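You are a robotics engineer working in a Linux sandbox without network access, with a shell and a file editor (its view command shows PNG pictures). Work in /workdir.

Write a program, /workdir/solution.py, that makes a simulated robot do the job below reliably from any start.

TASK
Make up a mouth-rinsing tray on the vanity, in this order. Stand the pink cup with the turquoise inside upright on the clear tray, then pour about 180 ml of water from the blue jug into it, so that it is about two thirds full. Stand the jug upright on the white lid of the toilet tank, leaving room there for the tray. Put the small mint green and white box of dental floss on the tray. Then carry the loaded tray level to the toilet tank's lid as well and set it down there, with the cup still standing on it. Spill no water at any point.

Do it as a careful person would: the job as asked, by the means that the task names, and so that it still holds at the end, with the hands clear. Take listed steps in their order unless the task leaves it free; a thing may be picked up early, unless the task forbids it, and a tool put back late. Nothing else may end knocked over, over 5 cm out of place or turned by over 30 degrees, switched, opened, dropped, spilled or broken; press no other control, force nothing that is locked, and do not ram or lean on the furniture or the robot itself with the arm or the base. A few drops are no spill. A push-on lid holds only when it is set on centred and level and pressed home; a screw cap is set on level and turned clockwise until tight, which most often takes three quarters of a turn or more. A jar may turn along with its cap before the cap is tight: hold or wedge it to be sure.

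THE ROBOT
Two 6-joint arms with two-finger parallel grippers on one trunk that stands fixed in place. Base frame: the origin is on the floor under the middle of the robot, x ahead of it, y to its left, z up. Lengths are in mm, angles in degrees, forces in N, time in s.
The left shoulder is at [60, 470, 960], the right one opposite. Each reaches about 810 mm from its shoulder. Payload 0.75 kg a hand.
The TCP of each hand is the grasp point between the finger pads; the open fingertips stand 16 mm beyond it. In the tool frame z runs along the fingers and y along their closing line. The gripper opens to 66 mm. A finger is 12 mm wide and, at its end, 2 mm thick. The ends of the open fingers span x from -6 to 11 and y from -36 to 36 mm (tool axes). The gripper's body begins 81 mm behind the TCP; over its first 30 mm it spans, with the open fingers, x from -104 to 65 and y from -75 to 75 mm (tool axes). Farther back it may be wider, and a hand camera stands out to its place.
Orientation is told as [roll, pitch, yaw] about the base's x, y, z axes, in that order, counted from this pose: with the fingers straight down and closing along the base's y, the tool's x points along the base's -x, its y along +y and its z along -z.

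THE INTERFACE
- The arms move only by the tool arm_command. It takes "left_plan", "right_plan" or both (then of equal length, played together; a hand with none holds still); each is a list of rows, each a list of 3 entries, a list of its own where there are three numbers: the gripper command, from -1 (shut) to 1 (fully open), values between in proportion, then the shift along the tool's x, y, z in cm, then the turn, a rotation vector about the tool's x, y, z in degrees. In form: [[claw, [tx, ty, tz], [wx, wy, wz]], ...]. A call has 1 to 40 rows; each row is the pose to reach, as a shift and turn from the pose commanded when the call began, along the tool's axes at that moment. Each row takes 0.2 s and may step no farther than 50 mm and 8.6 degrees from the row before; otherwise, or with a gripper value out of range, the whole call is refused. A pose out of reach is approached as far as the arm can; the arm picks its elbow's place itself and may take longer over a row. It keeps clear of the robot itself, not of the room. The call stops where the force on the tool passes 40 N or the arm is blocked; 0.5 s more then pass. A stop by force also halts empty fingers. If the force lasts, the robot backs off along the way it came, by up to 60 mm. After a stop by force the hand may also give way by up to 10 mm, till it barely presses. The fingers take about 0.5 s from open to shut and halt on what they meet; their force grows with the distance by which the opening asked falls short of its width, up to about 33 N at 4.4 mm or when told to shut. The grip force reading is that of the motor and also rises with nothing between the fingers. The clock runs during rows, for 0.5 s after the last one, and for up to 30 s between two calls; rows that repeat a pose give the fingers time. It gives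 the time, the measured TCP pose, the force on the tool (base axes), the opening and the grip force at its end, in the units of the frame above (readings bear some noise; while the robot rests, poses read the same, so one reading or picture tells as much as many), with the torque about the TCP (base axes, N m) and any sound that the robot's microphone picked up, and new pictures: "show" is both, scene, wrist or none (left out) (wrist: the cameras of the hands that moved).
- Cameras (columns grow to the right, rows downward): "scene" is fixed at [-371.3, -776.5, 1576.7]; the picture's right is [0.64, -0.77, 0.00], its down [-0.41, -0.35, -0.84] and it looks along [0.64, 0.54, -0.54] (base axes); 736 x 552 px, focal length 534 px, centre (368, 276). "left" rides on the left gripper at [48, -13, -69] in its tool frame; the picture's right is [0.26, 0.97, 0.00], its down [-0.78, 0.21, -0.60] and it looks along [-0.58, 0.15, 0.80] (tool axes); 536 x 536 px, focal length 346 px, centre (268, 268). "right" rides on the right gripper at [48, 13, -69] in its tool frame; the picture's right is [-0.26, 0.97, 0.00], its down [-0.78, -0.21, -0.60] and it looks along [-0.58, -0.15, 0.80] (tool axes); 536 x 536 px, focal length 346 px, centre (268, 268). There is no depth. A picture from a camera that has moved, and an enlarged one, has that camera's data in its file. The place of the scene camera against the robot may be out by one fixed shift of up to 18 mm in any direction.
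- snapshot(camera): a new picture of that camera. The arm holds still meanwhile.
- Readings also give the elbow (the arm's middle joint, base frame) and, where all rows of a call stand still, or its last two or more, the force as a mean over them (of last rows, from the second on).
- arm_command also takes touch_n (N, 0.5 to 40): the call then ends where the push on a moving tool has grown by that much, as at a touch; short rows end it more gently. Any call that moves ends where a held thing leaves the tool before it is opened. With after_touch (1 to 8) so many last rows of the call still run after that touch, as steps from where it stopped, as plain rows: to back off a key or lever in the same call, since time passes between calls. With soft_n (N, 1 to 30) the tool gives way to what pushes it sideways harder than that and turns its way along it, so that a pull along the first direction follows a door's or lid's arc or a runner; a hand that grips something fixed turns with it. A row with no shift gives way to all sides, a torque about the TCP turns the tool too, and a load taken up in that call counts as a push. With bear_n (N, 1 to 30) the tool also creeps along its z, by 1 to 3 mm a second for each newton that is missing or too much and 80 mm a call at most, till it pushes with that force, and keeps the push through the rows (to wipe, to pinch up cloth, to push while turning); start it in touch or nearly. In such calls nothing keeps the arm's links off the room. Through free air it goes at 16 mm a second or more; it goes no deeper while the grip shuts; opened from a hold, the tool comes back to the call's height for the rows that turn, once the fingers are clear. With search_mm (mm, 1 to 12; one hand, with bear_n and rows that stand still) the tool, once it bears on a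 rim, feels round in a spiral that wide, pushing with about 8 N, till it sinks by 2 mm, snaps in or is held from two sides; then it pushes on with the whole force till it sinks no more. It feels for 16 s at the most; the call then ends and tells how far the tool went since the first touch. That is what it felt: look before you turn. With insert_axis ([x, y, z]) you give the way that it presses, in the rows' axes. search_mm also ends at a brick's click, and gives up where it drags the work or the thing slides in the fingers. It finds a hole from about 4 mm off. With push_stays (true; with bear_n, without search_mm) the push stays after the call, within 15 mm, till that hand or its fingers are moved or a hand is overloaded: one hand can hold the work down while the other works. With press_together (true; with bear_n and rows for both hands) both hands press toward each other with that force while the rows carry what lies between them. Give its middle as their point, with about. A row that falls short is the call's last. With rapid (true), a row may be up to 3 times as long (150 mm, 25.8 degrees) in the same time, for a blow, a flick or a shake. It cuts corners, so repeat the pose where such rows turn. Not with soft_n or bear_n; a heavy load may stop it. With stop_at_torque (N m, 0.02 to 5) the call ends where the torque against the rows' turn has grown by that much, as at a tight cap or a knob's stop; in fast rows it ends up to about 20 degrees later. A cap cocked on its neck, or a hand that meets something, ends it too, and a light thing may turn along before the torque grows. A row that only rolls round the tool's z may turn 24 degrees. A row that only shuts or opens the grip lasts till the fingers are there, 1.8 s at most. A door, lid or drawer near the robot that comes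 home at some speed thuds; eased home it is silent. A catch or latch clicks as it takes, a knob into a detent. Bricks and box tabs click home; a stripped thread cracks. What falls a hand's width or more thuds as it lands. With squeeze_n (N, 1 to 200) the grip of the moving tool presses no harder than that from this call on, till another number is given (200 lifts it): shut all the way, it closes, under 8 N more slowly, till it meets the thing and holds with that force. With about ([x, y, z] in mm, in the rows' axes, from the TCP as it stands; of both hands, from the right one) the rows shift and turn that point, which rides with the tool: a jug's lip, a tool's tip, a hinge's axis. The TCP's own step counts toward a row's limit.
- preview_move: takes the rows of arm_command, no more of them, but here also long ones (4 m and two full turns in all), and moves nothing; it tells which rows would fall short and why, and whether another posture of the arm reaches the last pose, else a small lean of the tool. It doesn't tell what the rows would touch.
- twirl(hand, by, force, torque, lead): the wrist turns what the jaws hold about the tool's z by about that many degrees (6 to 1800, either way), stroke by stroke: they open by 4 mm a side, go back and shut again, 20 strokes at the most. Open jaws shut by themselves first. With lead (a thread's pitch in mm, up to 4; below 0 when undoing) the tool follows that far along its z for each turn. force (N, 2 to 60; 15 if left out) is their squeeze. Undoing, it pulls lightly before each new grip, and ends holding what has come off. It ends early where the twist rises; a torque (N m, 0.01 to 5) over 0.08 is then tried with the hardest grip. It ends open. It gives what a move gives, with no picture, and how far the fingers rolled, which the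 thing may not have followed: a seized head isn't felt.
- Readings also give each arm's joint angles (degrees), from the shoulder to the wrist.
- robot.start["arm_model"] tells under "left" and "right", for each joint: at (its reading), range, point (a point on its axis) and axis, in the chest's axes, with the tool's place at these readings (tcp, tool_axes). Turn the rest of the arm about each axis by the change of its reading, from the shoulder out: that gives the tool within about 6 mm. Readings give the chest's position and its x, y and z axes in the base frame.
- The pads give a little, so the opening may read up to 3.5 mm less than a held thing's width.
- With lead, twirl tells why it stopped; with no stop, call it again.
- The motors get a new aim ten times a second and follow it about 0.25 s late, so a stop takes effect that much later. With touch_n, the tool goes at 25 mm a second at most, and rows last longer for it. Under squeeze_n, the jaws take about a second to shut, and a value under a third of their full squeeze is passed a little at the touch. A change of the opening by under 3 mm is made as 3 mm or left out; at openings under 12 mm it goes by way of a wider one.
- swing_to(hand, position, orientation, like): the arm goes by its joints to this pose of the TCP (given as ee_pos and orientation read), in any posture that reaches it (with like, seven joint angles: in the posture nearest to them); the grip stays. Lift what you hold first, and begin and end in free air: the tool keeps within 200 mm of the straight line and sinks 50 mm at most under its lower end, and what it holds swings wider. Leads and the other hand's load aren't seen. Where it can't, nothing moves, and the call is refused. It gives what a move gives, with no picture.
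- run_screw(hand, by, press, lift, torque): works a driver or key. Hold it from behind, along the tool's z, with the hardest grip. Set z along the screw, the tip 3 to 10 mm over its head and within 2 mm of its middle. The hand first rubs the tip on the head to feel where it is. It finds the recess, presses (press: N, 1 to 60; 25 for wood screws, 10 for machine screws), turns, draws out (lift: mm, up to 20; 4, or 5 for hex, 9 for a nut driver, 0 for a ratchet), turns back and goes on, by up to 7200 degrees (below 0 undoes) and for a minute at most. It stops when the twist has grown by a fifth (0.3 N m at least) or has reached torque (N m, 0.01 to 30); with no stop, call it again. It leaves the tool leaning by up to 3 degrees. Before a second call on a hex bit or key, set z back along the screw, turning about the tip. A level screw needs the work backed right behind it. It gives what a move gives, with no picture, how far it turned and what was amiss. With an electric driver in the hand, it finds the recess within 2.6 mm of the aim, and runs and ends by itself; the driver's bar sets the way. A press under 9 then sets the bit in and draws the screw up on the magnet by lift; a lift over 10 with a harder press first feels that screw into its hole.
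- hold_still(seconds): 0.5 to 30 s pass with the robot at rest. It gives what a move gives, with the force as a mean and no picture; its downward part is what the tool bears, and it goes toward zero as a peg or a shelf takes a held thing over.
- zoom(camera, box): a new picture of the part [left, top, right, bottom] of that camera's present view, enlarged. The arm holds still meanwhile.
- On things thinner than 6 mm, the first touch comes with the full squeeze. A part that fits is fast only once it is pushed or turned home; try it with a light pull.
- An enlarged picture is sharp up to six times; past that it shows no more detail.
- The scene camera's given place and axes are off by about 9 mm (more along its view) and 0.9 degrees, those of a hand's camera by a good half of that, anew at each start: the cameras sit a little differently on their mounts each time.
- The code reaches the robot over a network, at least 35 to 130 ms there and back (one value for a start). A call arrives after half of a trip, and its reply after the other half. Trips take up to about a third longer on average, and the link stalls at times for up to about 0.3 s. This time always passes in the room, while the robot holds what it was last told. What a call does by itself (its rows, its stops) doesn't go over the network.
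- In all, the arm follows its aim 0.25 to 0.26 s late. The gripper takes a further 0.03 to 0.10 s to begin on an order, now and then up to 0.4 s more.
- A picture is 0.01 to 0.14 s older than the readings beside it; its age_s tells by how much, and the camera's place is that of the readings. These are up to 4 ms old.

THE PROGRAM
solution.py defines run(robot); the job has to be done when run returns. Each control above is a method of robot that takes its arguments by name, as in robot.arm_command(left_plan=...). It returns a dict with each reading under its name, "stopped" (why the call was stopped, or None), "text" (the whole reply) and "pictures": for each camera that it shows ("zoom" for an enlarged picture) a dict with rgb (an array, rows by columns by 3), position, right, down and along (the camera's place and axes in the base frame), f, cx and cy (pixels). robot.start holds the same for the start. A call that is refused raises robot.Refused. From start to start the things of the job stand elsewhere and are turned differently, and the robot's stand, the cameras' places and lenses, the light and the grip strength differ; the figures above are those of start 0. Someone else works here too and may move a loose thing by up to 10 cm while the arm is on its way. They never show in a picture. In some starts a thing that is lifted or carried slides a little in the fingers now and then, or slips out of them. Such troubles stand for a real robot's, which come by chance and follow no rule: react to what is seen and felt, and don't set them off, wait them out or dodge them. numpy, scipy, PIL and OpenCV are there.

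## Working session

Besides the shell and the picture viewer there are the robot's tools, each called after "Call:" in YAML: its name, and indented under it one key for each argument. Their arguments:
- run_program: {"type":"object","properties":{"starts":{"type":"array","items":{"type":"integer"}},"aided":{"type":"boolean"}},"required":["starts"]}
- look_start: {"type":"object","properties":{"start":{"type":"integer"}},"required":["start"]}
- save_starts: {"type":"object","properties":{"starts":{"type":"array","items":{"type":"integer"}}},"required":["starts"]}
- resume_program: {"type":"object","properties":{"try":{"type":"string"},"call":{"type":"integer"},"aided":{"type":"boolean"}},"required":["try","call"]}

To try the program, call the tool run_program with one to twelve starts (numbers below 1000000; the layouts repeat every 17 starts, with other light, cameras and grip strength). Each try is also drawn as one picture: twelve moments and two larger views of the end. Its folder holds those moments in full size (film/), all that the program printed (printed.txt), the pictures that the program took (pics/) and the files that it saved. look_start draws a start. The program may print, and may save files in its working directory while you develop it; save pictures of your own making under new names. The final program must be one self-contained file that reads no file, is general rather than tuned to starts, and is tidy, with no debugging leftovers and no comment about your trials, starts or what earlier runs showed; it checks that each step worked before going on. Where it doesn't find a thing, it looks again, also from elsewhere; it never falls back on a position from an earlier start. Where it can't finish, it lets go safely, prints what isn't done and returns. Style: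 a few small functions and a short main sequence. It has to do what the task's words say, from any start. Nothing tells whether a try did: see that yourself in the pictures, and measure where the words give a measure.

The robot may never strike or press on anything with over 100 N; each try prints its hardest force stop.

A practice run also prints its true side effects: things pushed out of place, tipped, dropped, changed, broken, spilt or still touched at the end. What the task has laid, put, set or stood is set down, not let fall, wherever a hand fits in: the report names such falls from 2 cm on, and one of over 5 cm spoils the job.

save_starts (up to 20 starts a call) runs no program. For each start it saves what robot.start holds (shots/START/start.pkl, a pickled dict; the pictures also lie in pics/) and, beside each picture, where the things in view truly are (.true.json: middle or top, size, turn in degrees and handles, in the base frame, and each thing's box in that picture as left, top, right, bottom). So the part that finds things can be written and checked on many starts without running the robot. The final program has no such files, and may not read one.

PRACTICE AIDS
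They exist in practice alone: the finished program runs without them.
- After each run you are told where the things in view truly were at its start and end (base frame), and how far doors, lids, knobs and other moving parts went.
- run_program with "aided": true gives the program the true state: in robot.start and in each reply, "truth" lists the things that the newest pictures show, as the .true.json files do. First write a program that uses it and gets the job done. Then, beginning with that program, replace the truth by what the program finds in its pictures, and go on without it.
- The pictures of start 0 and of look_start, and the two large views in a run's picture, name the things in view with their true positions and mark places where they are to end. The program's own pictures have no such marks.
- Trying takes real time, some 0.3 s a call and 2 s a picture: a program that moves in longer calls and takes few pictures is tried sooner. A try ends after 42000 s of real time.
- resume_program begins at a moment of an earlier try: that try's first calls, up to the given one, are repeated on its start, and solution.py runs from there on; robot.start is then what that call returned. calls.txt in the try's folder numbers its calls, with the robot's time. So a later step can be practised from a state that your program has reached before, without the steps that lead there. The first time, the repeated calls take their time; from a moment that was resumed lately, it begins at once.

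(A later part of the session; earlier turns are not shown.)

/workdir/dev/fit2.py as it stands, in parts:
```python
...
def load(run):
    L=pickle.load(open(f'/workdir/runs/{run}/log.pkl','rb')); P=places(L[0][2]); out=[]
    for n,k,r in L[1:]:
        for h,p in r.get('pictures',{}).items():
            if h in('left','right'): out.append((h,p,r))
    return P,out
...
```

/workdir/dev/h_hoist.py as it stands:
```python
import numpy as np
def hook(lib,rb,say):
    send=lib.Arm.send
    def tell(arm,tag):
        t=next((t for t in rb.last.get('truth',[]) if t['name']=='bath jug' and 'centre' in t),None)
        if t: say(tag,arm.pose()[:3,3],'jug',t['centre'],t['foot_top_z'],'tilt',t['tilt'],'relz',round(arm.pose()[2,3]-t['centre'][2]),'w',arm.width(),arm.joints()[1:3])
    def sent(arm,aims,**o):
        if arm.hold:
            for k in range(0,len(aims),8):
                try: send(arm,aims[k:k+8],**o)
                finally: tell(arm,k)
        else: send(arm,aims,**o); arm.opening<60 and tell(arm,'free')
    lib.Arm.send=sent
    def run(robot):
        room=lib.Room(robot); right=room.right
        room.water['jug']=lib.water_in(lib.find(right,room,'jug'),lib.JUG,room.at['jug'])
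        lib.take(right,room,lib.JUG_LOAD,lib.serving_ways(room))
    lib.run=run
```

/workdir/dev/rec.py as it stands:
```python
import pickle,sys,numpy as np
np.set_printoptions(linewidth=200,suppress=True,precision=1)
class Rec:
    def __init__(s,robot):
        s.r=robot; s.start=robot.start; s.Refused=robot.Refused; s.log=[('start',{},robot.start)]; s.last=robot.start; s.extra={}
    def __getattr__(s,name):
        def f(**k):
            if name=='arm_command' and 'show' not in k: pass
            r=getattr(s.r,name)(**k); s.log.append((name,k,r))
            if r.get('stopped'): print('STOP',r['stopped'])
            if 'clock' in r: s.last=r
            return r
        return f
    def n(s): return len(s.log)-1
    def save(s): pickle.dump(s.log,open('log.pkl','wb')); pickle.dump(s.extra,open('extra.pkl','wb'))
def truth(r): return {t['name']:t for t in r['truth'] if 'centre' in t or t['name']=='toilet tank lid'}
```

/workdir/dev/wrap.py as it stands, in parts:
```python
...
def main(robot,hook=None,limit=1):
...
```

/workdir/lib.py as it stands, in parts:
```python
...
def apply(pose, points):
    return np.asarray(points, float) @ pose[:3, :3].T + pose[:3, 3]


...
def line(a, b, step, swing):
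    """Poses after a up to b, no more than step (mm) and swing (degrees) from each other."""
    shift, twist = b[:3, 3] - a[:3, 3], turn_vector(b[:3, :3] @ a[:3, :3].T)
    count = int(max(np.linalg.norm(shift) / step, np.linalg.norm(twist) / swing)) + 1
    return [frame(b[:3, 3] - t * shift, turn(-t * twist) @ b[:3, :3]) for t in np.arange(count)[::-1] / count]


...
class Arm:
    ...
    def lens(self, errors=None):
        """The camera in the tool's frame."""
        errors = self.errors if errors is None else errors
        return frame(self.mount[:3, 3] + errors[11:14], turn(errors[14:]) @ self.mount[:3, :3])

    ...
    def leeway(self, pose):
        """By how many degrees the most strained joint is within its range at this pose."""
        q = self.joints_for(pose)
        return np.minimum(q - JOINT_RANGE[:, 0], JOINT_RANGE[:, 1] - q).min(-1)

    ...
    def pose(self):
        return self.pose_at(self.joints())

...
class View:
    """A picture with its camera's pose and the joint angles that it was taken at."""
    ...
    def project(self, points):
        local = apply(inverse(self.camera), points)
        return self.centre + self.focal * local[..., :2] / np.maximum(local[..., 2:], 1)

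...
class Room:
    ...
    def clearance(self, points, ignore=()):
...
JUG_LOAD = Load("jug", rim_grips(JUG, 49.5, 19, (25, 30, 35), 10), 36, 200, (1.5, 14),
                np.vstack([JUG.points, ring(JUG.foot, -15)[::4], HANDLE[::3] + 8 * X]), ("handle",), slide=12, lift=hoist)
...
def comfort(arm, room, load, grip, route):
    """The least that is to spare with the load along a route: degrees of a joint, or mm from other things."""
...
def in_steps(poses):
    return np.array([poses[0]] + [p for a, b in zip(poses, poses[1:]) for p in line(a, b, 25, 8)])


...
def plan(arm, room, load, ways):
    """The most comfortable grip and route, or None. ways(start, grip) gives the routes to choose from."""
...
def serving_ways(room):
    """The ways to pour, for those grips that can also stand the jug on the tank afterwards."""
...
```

View /workdir/runs/034_start209/film.png

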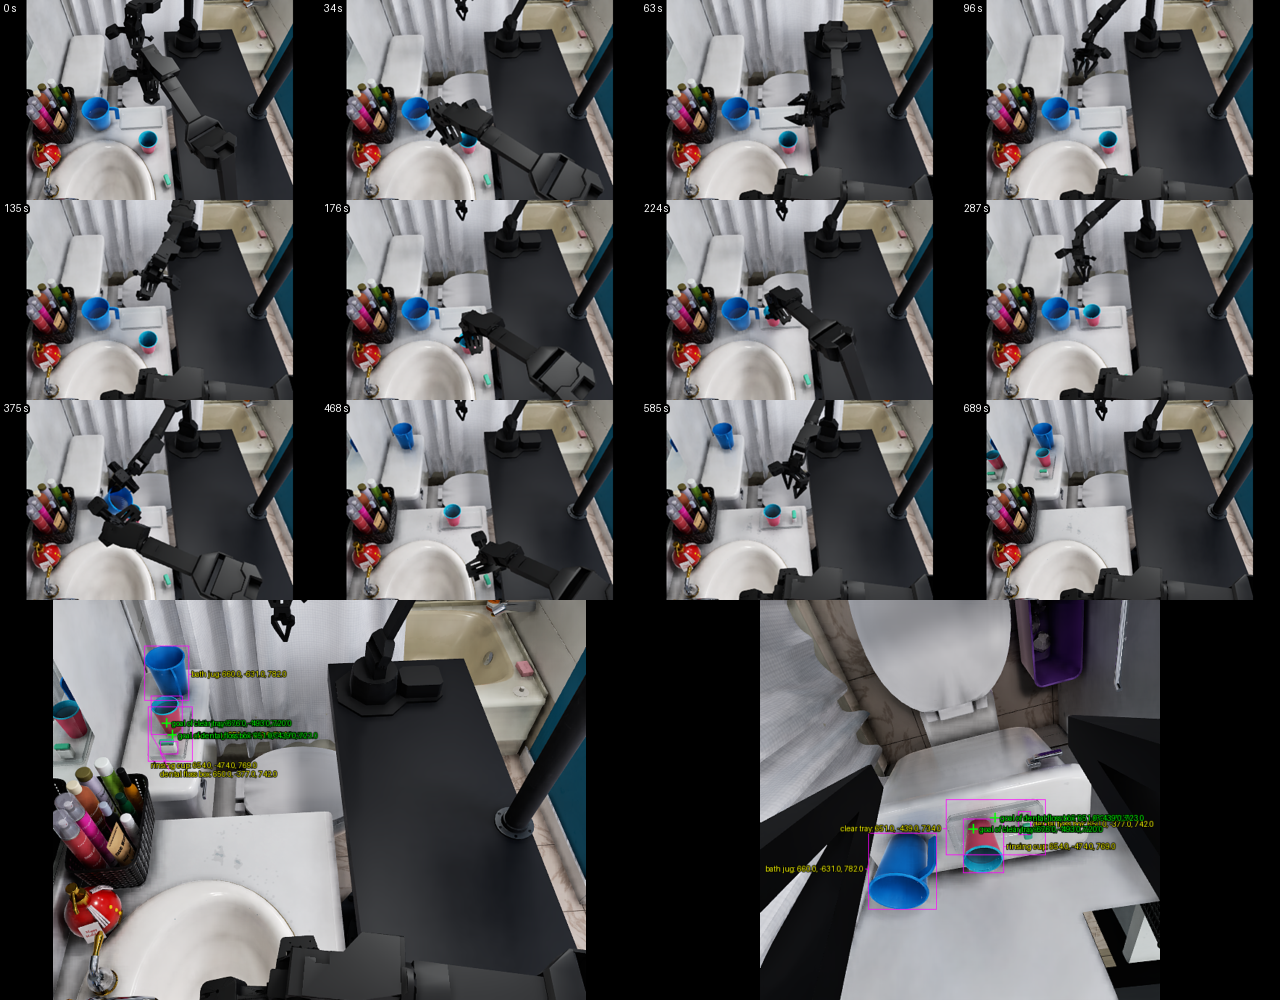

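```bash
cd /workdir && cp dev/final.py dev/final_034.py; cat runs/031_start101/notes.txt | cut -c1-170 | head -60; sed -n 80,112p runs/031_start101/calls.txt | cut -c1-200
```

```text
[0 0s] note tank [ 690. -480.  720.] 0 
[0 0s] STEP get_bearings real 0s
[2 0s] note cup [271.  236.4 780. ] 0 
[2 0s] note jug [518.2  43.3 780. ] 0 
[31 102s] misfit 2.1125836697753804
[31 102s] note cup [274.5 214.  780. ] 0 
[31 102s] note jug [527.5  26.7 780. ] -180 
[31 102s] note floss [356.4 114.6 780. ] 32 
[31 102s] STEP look_around real 130s
[39 142s] tank score 0.5954452510716692
[39 142s] note tank [ 682.5 -447.5  720. ] 0 
[44 162s] tray score 0.3232920606879423
[44 162s] tray score 0.33955214657102023
[44 162s] note tray [337.   25.6 780. ] 0 
[51 187s] note floss [355.9 114.4 780. ] 32 
[51 187s] STEP stand_cup real 225s
[53 199s] approach cup 6.960963026248521 [-0.2  0.5  0. ]
[57 208s] width 2.0
[63 226s] tray score 0.33640804093766813
[63 226s] tray score 0.3358494941389217
[63 226s] note tray [336.6  27.2 780. ] 0 
[69 251s] lower -6 [ 0.8 -0.5  0.4]
[70 253s] lower -2 [ 0.6 -0.1 -0.1]
[71 254s] lower 2 [0.6 0.1 0.3]
[72 255s] lower 6 [ 0.9 -0.6  4.2]
[73 256s] lower 10 [ 1.8 -2.3  8.3]
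[82 278s] note cup [372.7  32.  780. ] -60 
[88 300s] tray score 0.26140219553382704
[88 300s] tray score 0.2669520240864559
[88 300s] note tray [336.6  27.2 780. ] 0 
[88 300s] STEP fill_cup real 380s
[95 322s] note jug [527.   27.5 780. ] -180 
[95 322s] level jug 58.75 0.141 0.014
[95 322s] level jug 59.25 0.15 0.013
[95 322s] level jug 58.5 0.148 0.015
[98 335s] approach jug 35.32865620299896 [ 0.4 -0.5  0. ]
[102 344s] width 6.4
[104 353s] Trouble: the right arm was stopped: stopped in row 26 (right hand): the held thing left the tool; the commanded pose is now the measured one
[104 353s] STEP recover real 883s
[112 377s] tray score 0.2468863694128183
[112 377s] tray score 0.28208256596408526
[112 377s] note tray [337.4  26.8 780. ] 0 
[118 401s] note cup [372.9  31.4 780. ] -60 
[123 420s] note floss [356.1 114.9 780. ] 32 
[190 642s] Trouble: the jug is not to be seen
[190 642s] STEP recover real 15107s
[195 660s] tray score 0.26954394104936485
[195 660s] tray score 0.3097439671612549
[195 660s] note tray [336.6  26.8 780. ] 0 
[202 688s] note cup [372.9  31.6 780. ] -60 
[207 708s] note floss [356.3 115.5 780. ] 32 
[274 931s] Trouble: the jug is not to be seen
[274 931s] STEP recover real 28868s
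[279 948s] tray score 0.2590910755524451
[279 948s] tray score 0.28502068556087
[279 948s] note tray [336.6  27.6 780. ] 0 
[286 977s] note cup [372.7  31.5 780. ] -60 
[291 996s] note floss [356.3 115.2 780. ] 32 
80 275.9 s arm_command
81 278.1 s arm_command
82 278.2 s snapshot
83 284.2 s arm_command
84 289.3 s arm_command
85 289.4 s snapshot
86 298.2 s arm_command
87 300.0 s arm_command
88 300.1 s snapshot
89 304.6 s arm_command
90 304.7 s snapshot
91 313.5 s arm_command
92 317.7 s arm_command
93 317.8 s snapshot
94 322.1 s arm_command
95 322.2 s snapshot
96 332.1 s arm_command
97 334.9 s arm_command
98 335.0 s snapshot
99 337.1 s arm_command
100 339.2 s arm_command
101 342.1 s arm_command
102 343.9 s arm_command
103 346.7 s arm_command
104 352.8 s arm_command
105 355.1 s arm_command
106 357.9 s arm_command
107 360.1 s arm_command
108 366.9 s arm_command
109 367.0 s snapshot
110 375.7 s arm_command
111 377.1 s arm_command
112 377.2 s snapshot
```

```bash
cd /workdir && sed -i 's/^    send=lib.Arm.send$/    send=lib.Arm.send; lib.Arm.heard_fall=False/' dev/h_hoist.py && cat > solution.py <<'E'
import sys; sys.path[:0]=['/workdir/dev']
import wrap,h_hoist
def run(robot): wrap.main(robot,h_hoist.hook,limit=1)
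E
grep -h 'approach jug' -A1 runs/03*/notes.txt runs/027*/notes.txt | grep -v '^--' | paste - - | cut -c1-150
```

```text
[98 335s] approach jug 35.32865620299896 [ 0.4 -0.5  0. ]	[102 344s] width 6.4
[138 469s] approach jug 35.32865620299896 [ 0.2 -0.4  0. ]	[142 477s] width 6.9
[95 297s] approach jug 25.491022786727314 [ 1.1 -0.8  0. ]	[99 305s] width 4.5
[93 309s] approach jug 25.491022786727314 [-1.   0.3  0. ]	[97 317s] width 6.2
[119 373s] approach jug 30.39783399222341 [-0.6 -0.   0. ]	[123 380s] width 3.8
[94 306s] approach jug 25.491022786727314 [-0.5  0.1  0. ]	[98 314s] width 4.6
[94 297s] approach jug 25.491022786727314 [ 0.7 -0.3  0. ]	[98 305s] width 4.3
[95 303s] approach jug 25.491022786727314 [0.2 0.  0. ]	[99 311s] width 4.6
[177 541s] approach jug 30.39783399222341 [ 0.3 -0.   0. ]	[184 552s] width 4.2
[96 304s] approach jug 35.32865620299896 [-0.6  1.2  0. ]	[101 313s] width 7.0
[124 376s] approach jug 35.328656202998985 [-0.3 -1.6  0. ]	[128 385s] width 7.0
[102 331s] approach jug 35.32865620299896 [-0.  -0.1  0. ]	[106 340s] width 6.5
[128 407s] approach jug 35.32865620299896 [-0.8 -0.3  0. ]	[132 415s] width 4.8
[101 327s] approach jug 35.32865620299896 [-1.   0.4  0. ]	[105 336s] width 7.2
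[128 404s] approach jug 35.32865620299896 [ 0.3 -0.5  0. ]	[134 413s] width 6.3
[91 284s] approach jug 30.39783399222341 [-0.5 -1.8  0. ]	[95 291s] width 4.5
[95 308s] approach jug 25.491022786727314 [ 0.1 -0.3  0. ]	[99 316s] width 4.7
[99 317s] approach jug 25.491022786727314 [-0.2 -0.1  0. ]	[103 325s] width 5.0
[94 294s] approach jug 35.32865620299896 [-1.1 -0.1  0. ]	[98 303s] width 6.4
[95 316s] approach jug 25.491022786727314 [ 0.3 -0.3  0. ]	[100 324s] width 4.4
[95 317s] approach jug 25.491022786727314 [ 0.6 -0.7  0. ]	[104 329s] width 4.1
[94 305s] approach jug 25.491022786727314 [-0.6 -0.1  0. ]	[98 313s] width 3.1
```

Call:
resume_program:
  try: "031_start101"
  call: 87
  aided: true

```text
start 101: the program ran to its end; ended at 373 s after 29 calls; force stops 0; side effects: bath jug is still touched; picture: runs/035_start101/film.png
truly, at the start (base frame, mm): rinsing cup middle [267.0, 216.0, 825.0], turned 76.0 degrees; clear tray top [330.0, 30.0, 783.0], turned 0.0 degrees; bath jug middle [500.0, 30.0, 843.0], turned 180.0 degrees; toilet tank lid top [676.0, -443.0, 720.0], turned -90.0 degrees; dental floss box middle [349.0, 117.0, 798.0], turned -148.0 degrees; clear tray middle [330.0, 30.0, 794.0], turned 0.0 degrees; floss box lid middle [349.0, 117.0, 822.0], turned to -0.0 degrees (shut 0.0, open 140.0); argan oil bottle cap middle [666.0, -58.0, 941.0], turned -90.0 degrees; aloe gel bottle cap middle [702.0, -69.0, 967.0], turned -90.0 degrees; nail remover bottle cap middle [656.0, 31.0, 906.0], turned -90.0 degrees; tea tree oil bottle cap middle [670.0, -14.0, 924.0], turned -90.0 degrees
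truly, at the end (base frame, mm): rinsing cup middle [366.0, 34.0, 829.0], turned 16.0 degrees; clear tray top [330.0, 30.0, 783.0], turned 0.0 degrees; bath jug middle [451.0, -27.0, 1093.0], turned 176.0 degrees; toilet tank lid top [676.0, -443.0, 720.0], turned -90.0 degrees; dental floss box middle [349.0, 117.0, 798.0], turned -148.0 degrees; clear tray middle [330.0, 30.0, 794.0], turned 0.0 degrees; argan oil bottle cap middle [666.0, -58.0, 941.0], turned -90.0 degrees; aloe gel bottle cap middle [702.0, -69.0, 967.0], turned -90.0 degrees; tea tree oil bottle cap middle [670.0, -14.0, 924.0], turned -90.0 degrees; serum bottle cap middle [687.0, 29.0, 947.0], turned -90.0 degrees; hair oil bottle cap middle [733.0, 10.0, 999.0], turned -105.0 degrees; micellar water bottle cap middle [735.0, -44.0, 975.0], turned -90.0 degrees; nail remover bottle cap middle [656.0, 31.0, 906.0], turned -90.0 degrees; body mist can cap middle [728.0, 62.0, 1006.0], turned -110.0 degrees; body mist can button middle [728.0, 62.0, 1009.0], slid to -0.0 (shut 0.0, open 3.0); body mist can cap middle [726.0, 105.0, 1011.0], turned -110.0 degrees
truly, parts that move: floss box lid turns from 0 (shut) to 140 (open) degrees: -0 at the start, -0 to -0 on the way, -0 at the end; body mist can button slides from 0 (shut) to 3 (open) mm: -0 at the start, -0 to -0 on the way, -0 at the end
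```

```bash
cd /workdir && cat runs/035_start101/notes.txt | cut -c1-190
```

```text
[7 321s] note jug [527.1  27.4 780. ] -180 err [ 6.1 -2.6  0. ] yaw 0 tilt 0
[7 321s] level jug 58.75 0.137 0.013
[7 321s] level jug 58.5 0.15 0.011
[7 321s] level jug 58.5 0.148 0.018
[10 334s] approach jug 35.32865620299896 [ 0.3 -0.5  0. ]
[11 336s] free [512.8 -35.7 944.6] jug [500.0, 30.0, 843.0] [780.0, 905.0] tilt 0 relz 102 w 36.0 [35.6 65.8]
[12 337s] free [523.6 -31.2 924.3] jug [500.0, 30.0, 843.0] [780.0, 905.0] tilt 0 relz 81 w 36.0 [39.2 63.2]
[13 337s] there jug [np.int64(134), np.int64(127), np.int64(3)]
[14 341s] free [549.2 -19.2 883.4] jug [500.0, 30.0, 843.0] [780.0, 905.0] tilt 0 relz 40 w 36.0 [48.2 54.4]
[15 343s] free [549.9 -19.3 884.1] jug [500.0, 27.0, 843.0] [779.0, 908.0] tilt 1 relz 41 w 7.1 [48.2 54.5]
[15 343s] width 7.1
[16 345s] 0 [554.3 -15.9 919.8] jug [510.0, 33.0, 876.0] [807.0, 944.0] tilt 4 relz 44 w 5.9 [48.2 47.3]
[17 346s] 8 [553.9 -14.4 920.8] jug [510.0, 35.0, 877.0] [808.0, 945.0] tilt 4 relz 44 w 5.7 [48.3 47. ]
[18 349s] 0 [566.1 -48.5 928.1] jug [539.0, 11.0, 884.0] [815.0, 953.0] tilt 4 relz 44 w 5.7 [48.3 45.7]
[19 351s] 8 [564.7 -91.8 928.8] jug [561.0, -29.0, 885.0] [816.0, 955.0] tilt 4 relz 44 w 5.7 [48.2 45.8]
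[20 354s] 16 [ 545.3 -131.6  933.1] jug [564.0, -75.0, 890.0] [821.0, 958.0] tilt 4 relz 43 w 5.7 [48.2 44.9]
[21 356s] 24 [ 512.7 -162.9  933. ] jug [550.0, -120.0, 890.0] [821.0, 959.0] tilt 4 relz 43 w 5.7 [48.2 44.8]
[22 358s] 32 [ 470.1 -177.6  933.9] jug [521.0, -160.0, 888.0] [813.0, 962.0] tilt 8 relz 46 w 4.8 [48.1 44.8]
[23 360s] 40 [ 448.8 -192.4  993.6] jug [500.0, -180.0, 947.0] [872.0, 1022.0] tilt 8 relz 47 w 4.6 [42.5 44. ]
[24 362s] 48 [ 478.  -191.8 1028.2] jug [523.0, -160.0, 982.0] [907.0, 1057.0] tilt 8 relz 46 w 4.6 [39.2 43.3]
[25 364s] 56 [ 505.3 -174.5 1059.5] jug [535.0, -125.0, 1014.0] [939.0, 1089.0] tilt 8 relz 45 w 4.6 [35.6 43.5]
[26 367s] 64 [ 519.5 -146.2 1086.1] jug [528.0, -86.0, 1040.0] [965.0, 1115.0] tilt 8 relz 46 w 4.6 [32.9 43.3]
[27 369s] 72 [ 514.7 -113.9 1107.6] jug [500.0, -52.0, 1061.0] [987.0, 1135.0] tilt 8 relz 47 w 4.6 [30.4 42.9]
[28 371s] 80 [ 496.3  -87.2 1133.8] jug [463.0, -31.0, 1087.0] [1013.0, 1162.0] tilt 8 relz 47 w 4.6 [27.4 42.9]
[29 373s] 88 [ 489.3  -80.1 1139.2] jug [451.0, -27.0, 1093.0] [1018.0, 1168.0] tilt 8 relz 46 w 4.6 [26.8 42.9]
```

```bash
cd /workdir && ls runs/035_start101 runs/035_start101/film runs/031_start101 runs/031_start101/film 2>&1 | head -70; python3 - <<'E'
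import json,glob
for f in sorted(glob.glob('shots/16/**/*.true.json',recursive=True))[:3]:
    for t in json.load(open(f)):
        if any(w in t['name'] for w in ('basket','argan','nail rem','tea tree','vanity','counter')): print(f[-22:],{k:v for k,v in t.items() if k!='box'})
E
```

```text
ls: cannot access 'runs/031_start101/film': No such file or directory
runs/031_start101:
__pycache__
calls.txt
film.png
lib.py
notes.txt
printed.txt
solution.py

runs/035_start101:
__pycache__
calls.txt
extra.pkl
film
film.png
lib.py
log.pkl
notes.txt
pics
printed.txt
solution.py

runs/035_start101/film:
00_298s.png
01_298s.png
02_317s.png
03_317s.png
04_334s.png
05_334s.png
06_353s.png
07_353s.png
08_373s.png
09_373s.png
10_373s.png
11_373s.pngTraceback (most recent call last):
  File "<stdin>", line 4, in <module>
  File "<stdin>", line 4, in <genexpr>
TypeError: string indices must be integers, not 'str'
```

View /workdir/runs/035_start101/film.png

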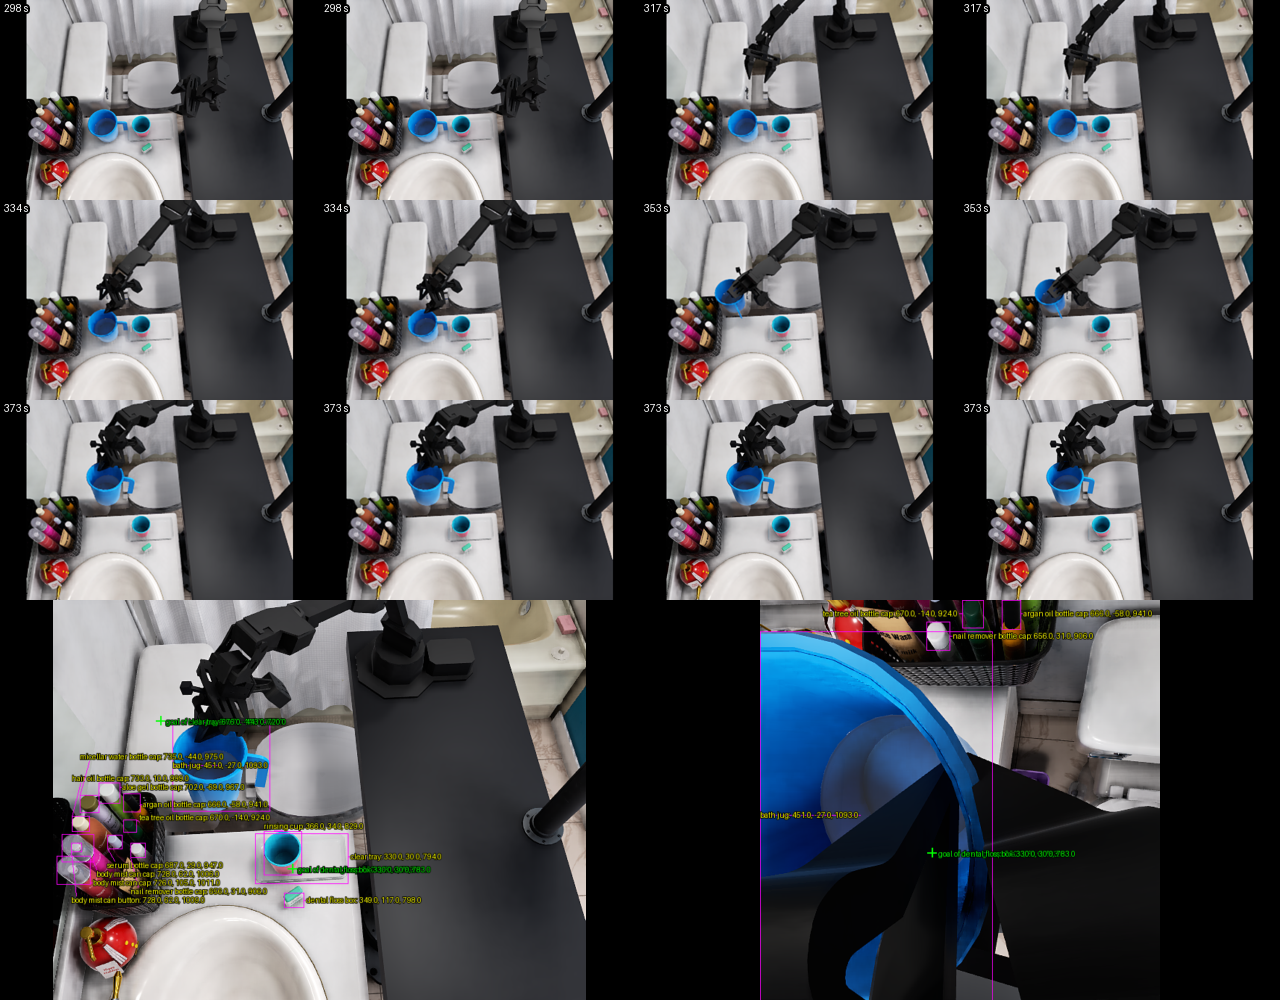

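```bash
cd /workdir && python3 - <<'E'
import pickle,numpy as np,sys
sys.path.insert(0,'dev')
np.set_printoptions(precision=1,suppress=True,linewidth=200)
L=pickle.load(open('runs/035_start101/log.pkl','rb'))
seen=set()
for n,k,r in L:
    for t in r.get('truth',[]):
        if t['name'] not in seen:
            seen.add(t['name'])
            if any(w in t['name'] for w in ('basket','argan','nail rem','tea tree','vanity','counter')): print({k:v for k,v in t.items() if k!='box'})
print(seen)
for i,(n,k,r) in enumerate(L):
    if n=='arm_command' and i>13:
        t=[t for t in r['truth'] if t['name']=='bath jug'][0]
        c=np.array(t['centre']);y=np.radians(t['yaw'])
        print(i,len(k['right_plan']),c-21*np.array([np.cos(y),np.sin(y),0]),t['yaw'],t['tilt'],r['right_ft_force'],r['right_grip_force'],r['right_width'],t.get('size'))
E
cat runs/031_start101/printed.txt | head
```

```text
{'name': 'nail remover bottle cap', 'centre': [656.0, 31.0, 906.0], 'size': [26.0, 24.0, 20.0], 'yaw': -90.0, 'tilt': 0, 'foot_top_z': [896.0, 916.0]}
{'name': 'tea tree oil bottle cap', 'centre': [670.0, -14.0, 924.0], 'size': [21.0, 20.0, 20.0], 'yaw': -90.0, 'tilt': 0, 'foot_top_z': [914.0, 934.0]}
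{'name': 'argan oil bottle cap', 'centre': [666.0, -58.0, 941.0], 'size': [19.0, 18.0, 50.0], 'yaw': -90.0, 'tilt': 0, 'foot_top_z': [916.0, 966.0]}
{'name': 'nail remover bottle', 'centre': [656.0, 31.0, 847.0], 'size': [26.0, 26.0, 127.0], 'yaw': -90.0, 'tilt': 0, 'foot_top_z': [784.0, 911.0]}
{'name': 'tea tree oil bottle', 'centre': [670.0, -14.0, 856.0], 'size': [28.0, 28.0, 145.0], 'yaw': -90.0, 'tilt': 0, 'foot_top_z': [784.0, 929.0]}
{'name': 'argan oil bottle', 'centre': [666.0, -58.0, 872.0], 'size': [28.0, 28.0, 177.0], 'yaw': -90.0, 'tilt': 0, 'foot_top_z': [784.0, 961.0]}
{'nail remover bottle', 'mouthwash bottle', 'body mist can cap', 'micellar water bottle cap', 'aloe gel bottle', 'floss box lid', 'nail remover bottle cap', 'serum bottle cap', 'toiletry caddy', 'toilet tank lid', 'face wash tube', 'hair oil bottle', 'rinsing cup', 'aloe gel bottle cap', 'body mist can button', 'serum bottle', 'bath jug', 'dental floss box', 'body spray', 'eye wash bottle', 'cream tube', 'body spray cap', 'mouthwash bottle cap', 'clear tray', 'hair oil bottle cap', 'argan oil bottle', 'tea tree oil bottle', 'lotion bottle', 'tea tree oil bottle cap', 'argan oil bottle cap'}
14 15 [521.  30. 843.] 180.0 0 [-12.8, -11.2, 2.0] 0.1 36.0 [151.0, 109.0, 125.0]
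15 5 [521.   27.7 843. ] -178.0 1 [-7.5, -6.0, 4.2] 33.2 7.1 [151.0, 109.0, 125.0]
16 8 [531.   32.3 876. ] 178.0 4 [-5.0, -5.1, -10.3] 32.5 5.9 [151.0, 109.0, 125.0]
17 3 [531.   34.3 877. ] 178.0 4 [5.5, 3.8, -0.7] 32.9 5.7 [151.0, 109.0, 125.0]
18 8 [558.6   3.5 884. ] 159.0 4 [8.6, 8.4, -5.4] 33.2 5.7 [151.0, 109.0, 125.0]
19 8 [576.4 -43.3 885. ] 137.0 4 [22.0, 20.6, -4.8] 33.4 5.7 [151.0, 109.0, 125.0]
20 8 [572.5 -94.2 890. ] 114.0 4 [8.2, 7.5, -6.4] 33.0 5.7 [151.0, 109.0, 125.0]
21 8 [ 550.4 -141.   890. ] 91.0 4 [9.0, 9.0, -6.7] 33.2 5.7 [151.0, 109.0, 125.0]
22 8 [ 513.1 -179.5  888. ] 68.0 8 [10.0, 11.1, -7.0] 32.8 4.8 [151.0, 109.0, 125.0]
23 8 [ 490.8 -198.9  947. ] 64.0 8 [0.6, 0.0, -13.4] 32.6 4.6 [151.0, 109.0, 125.0]
24 8 [ 520.4 -180.8  982. ] 83.0 8 [3.7, 3.0, -9.5] 33.4 4.6 [151.0, 109.0, 125.0]
25 8 [ 540.8 -145.2 1014. ] 106.0 8 [24.2, 25.4, 5.9] 32.5 4.6 [151.0, 109.0, 125.0]
26 8 [ 541.2 -102.3 1040. ] 129.0 8 [0.5, -0.3, -10.5] 33.3 4.6 [151.0, 109.0, 125.0]
27 8 [ 518.4  -62.2 1061. ] 151.0 8 [5.9, 4.7, -8.9] 33.2 4.6 [151.0, 109.0, 125.0]
28 8 [ 483.7  -34.3 1087. ] 171.0 8 [17.4, 17.5, 5.8] 33.0 4.6 [151.0, 109.0, 125.0]
29 6 [ 471.9  -28.5 1093. ] 176.0 8 [15.7, 15.8, 3.0] 33.0 4.6 [151.0, 109.0, 125.0]
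STOP stopped in row 26 (right hand): the held thing left the tool; the commanded pose is now the measured one
```

View /workdir/runs/031_start101/film.png

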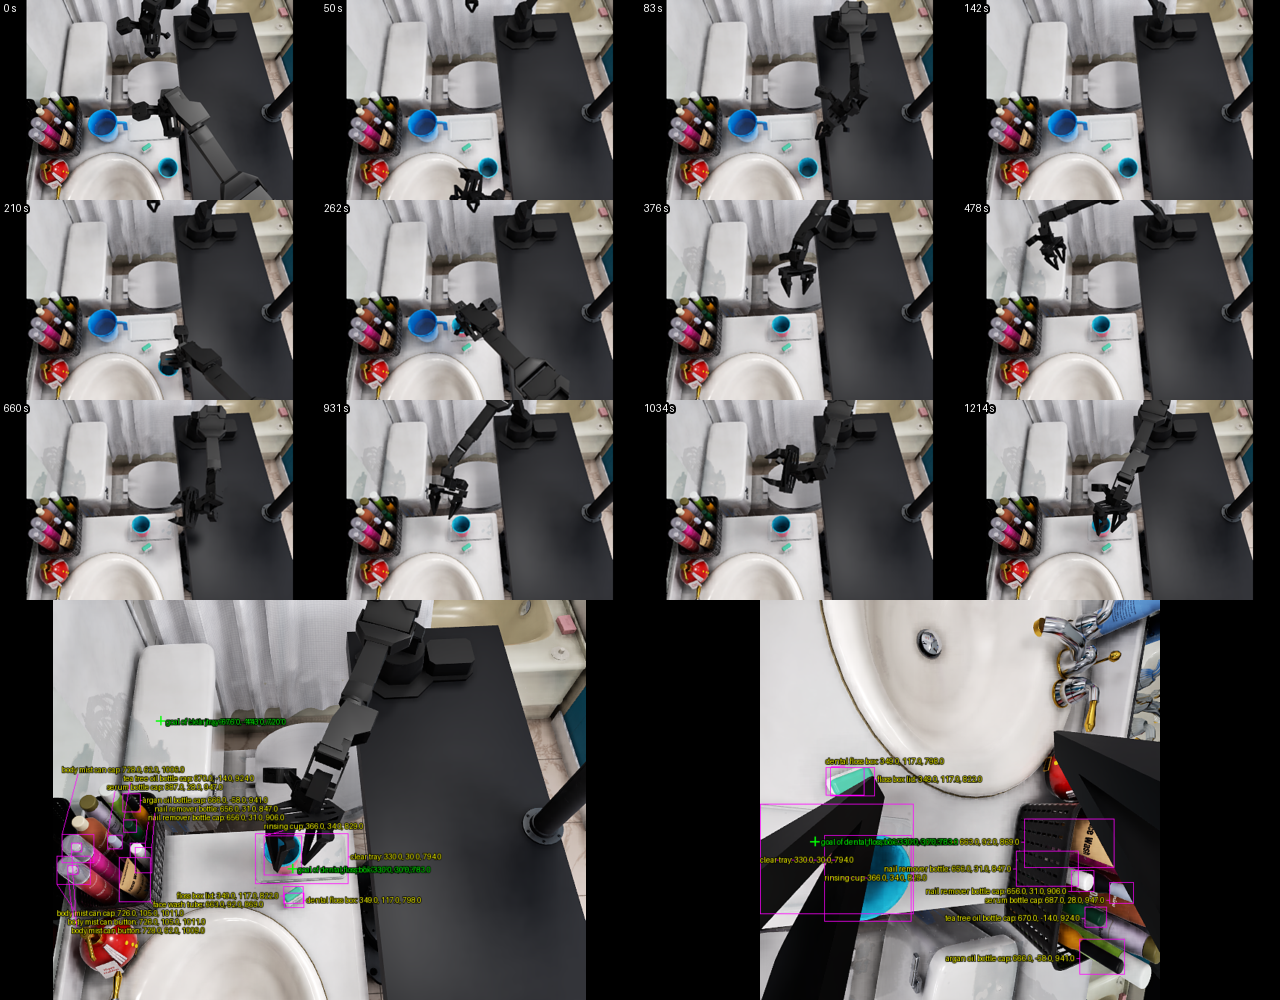

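```bash
cd /workdir && python3 - <<'E'
import pickle,numpy as np,sys
sys.path.insert(0,'dev')
np.set_printoptions(precision=1,suppress=True,linewidth=200)
L=pickle.load(open('runs/035_start101/log.pkl','rb'))
for i,(n,k,r) in enumerate(L):
    for t in r.get('truth',[]):
        if 'caddy' in t['name']: print(i,{k:v for k,v in t.items() if k!='box'})
E
cat dev/study7.py; ls dev/state | grep ck_101
```

```text
0 {'name': 'toiletry caddy', 'centre': [415.0, 734.0, 852.0], 'size': [166.0, 350.0, 144.0], 'yaw': -93.0, 'tilt': 0, 'foot_top_z': [780.0, 924.0]}
import sys; sys.path[:0]=['/workdir/dev']
from study5 import *
import lib
from t_tau import grav
def desc(arm,room,load,f):
    g,r=f; Q=arm.joints_for(r@g)
    S=[grav(arm,q)[0]+4.4e-3*np.hypot(*(p[:2,3]-arm.shoulder[:2])) for q,p in zip(Q,r)]
    return f"{arm.side} t{max(tilt(p) for p in r[:14]):.0f} p{180-tilt(g):.0f} at{bearing((r[0]@g)[:3,3]-r[0][:3,3]):.0f} c{comfort(arm,room,load,g,in_steps(r)):.0f} q{Q[0][1:3]} S "+' '.join(f'{s:.1f}' for s in (S[:2]+S[5:6]+S[15:] if len(S)>15 else S))
def one(i):
    room=mk(i); left,right=room.left,room.right; out=[str(i)]; t=time.time()
    s,f=tell(left,room,CUP_LOAD,ways_to(tray_places(room,[(35,7)],range(0,360,20))),'cup'); room.note('cup',f[1][-1])
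    f=plan(right,room,JUG_LOAD,serving_ways(room))
    if not f:
        def take(arm,room,load,ways):
            f=plan(arm,room,load,ways); out.append('FETCH '+desc(arm,room,load,f)); arm.hold=Hold(load,f[0],0,{}); arm.goal=arm.joints_for(f[1][1]@f[0])
        def put(arm,room,route): arm.hold=None; room.note('jug',route[-1]); out.append(f"to {route[-1][:2,3]} hb {bearing(route[-1][:,0]):.0f}")
        lib.take,lib.put=take,put
        try: lib.fetch_jug(room)
        except Trouble as e: return ' | '.join(out+[str(e)])
        f=plan(right,room,JUG_LOAD,serving_ways(room))
    out.append(desc(right,room,JUG_LOAD,f))
    right.hold=Hold(JUG_LOAD,f[0],0,{}); right.goal=right.joints_for(f[1][18]@f[0]); del room.at['jug'],room.at['handle']
    s,f=tell(right,room,JUG_LOAD,ways_to_tank(room),'stow'); out.append(s+(f" q{right.joints_for(f[1][-1]@f[0])[1:3]}" if f else ''))
    return ' | '.join(out)+f' t{time.time()-t:.0f}'
if __name__=='__main__':
    from multiprocessing import Pool
    for r in Pool(2).imap(one,map(int,sys.argv[1:]) if sys.argv[1:] else range(17)): print(r)
ck_101_0.0.pkl
ck_101_101.7.pkl
ck_101_187.3.pkl
ck_101_300.0.pkl
ck_101_352.8.pkl
ck_101_642.4.pkl
ck_101_930.6.pkl
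```

```bash
cd /workdir && cat > dev/t_basket.py <<'E'
import pickle,sys
sys.path[:0]=['/workdir','/workdir/dev']
from lib import *
import lib
np.set_printoptions(precision=1,suppress=True,linewidth=200)
L=pickle.load(open('runs/035_start101/log.pkl','rb'))
room=pickle.load(open('dev/state/ck_101_300.0.pkl','rb')); arm=room.right
ims=[]
for i,(n,k,r) in enumerate(L):
    if 'right_ee_pos' in r: arm.reading=r
    if n=='snapshot' and len(ims)<4:
        v=View(r['pictures']['right'],arm.pose()@arm.lens()); im=cv2.resize(r['pictures']['right']['rgb'][...,::-1].copy(),None,fx=1.5,fy=1.5)
        for (x,z),c in (((-53,180),(0,255,0)),((-53,150),(0,255,255)),((-38,165),(0,0,255))):
            P=v.project(apply(room.at['tank'],[[x,y,z] for y in (340,560)]))*1.5
            cv2.line(im,tuple(P[0].astype(int).tolist()),tuple(P[1].astype(int).tolist()),c,1)
        ims.append(im); print(i,v.camera[:3,3])
cv2.imwrite('pics/basket.png',np.vstack([np.hstack(ims[:2]),np.hstack(ims[2:4])]))
room.water['jug']=355
g,r=plan(arm,room,JUG_LOAD,serving_ways(room))
print(comfort(arm,room,JUG_LOAD,g,in_steps(r)))
for p in r[:16]: print(p[:3,3],round(room.clearance(apply(p,JUG_LOAD.points),('jug','handle','tank')),1),arm.leeway(p@g).round(1))
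E
python3 dev/t_basket.py
```

```text
2 [ 358.8   28.5 1089.9]
5 [ 421.1 -157.3 1063.9]
7 [ 359.7   24.9 1100.7]
10 [ 520.9  -54.5 1026.4]
2.7390105636623048
[527.5  26.7 780. ] 17.0 14.5
[531.8  31.5 821.4] 25.8 6.5
[568.5 -18.1 822.7] 7.2 6.3
[577.3 -79.  824. ] 2.7 6.0
[ 556.3 -136.9  825.3] 25.6 5.8
[ 510.4 -178.   826.6] 79.3 5.5
[ 510.4 -178.   826.6] 79.3 5.5
[ 507.3 -181.   845. ] 83.6 5.3
[ 503.7 -184.5  863.3] 88.4 5.0
[ 499.8 -188.4  881.4] 93.1 4.8
[ 495.4 -192.8  899.4] 97.4 4.5
[ 495.4 -192.8  899.4] 97.4 4.5
[ 530.8 -162.2  935.7] 68.5 4.3
[ 539.6 -116.6  970.9] 50.9 4.0
[ 516.9  -69.6 1004.9] 73.7 3.8
[ 464.9  -35.6 1037.4] 122.4 3.5
```

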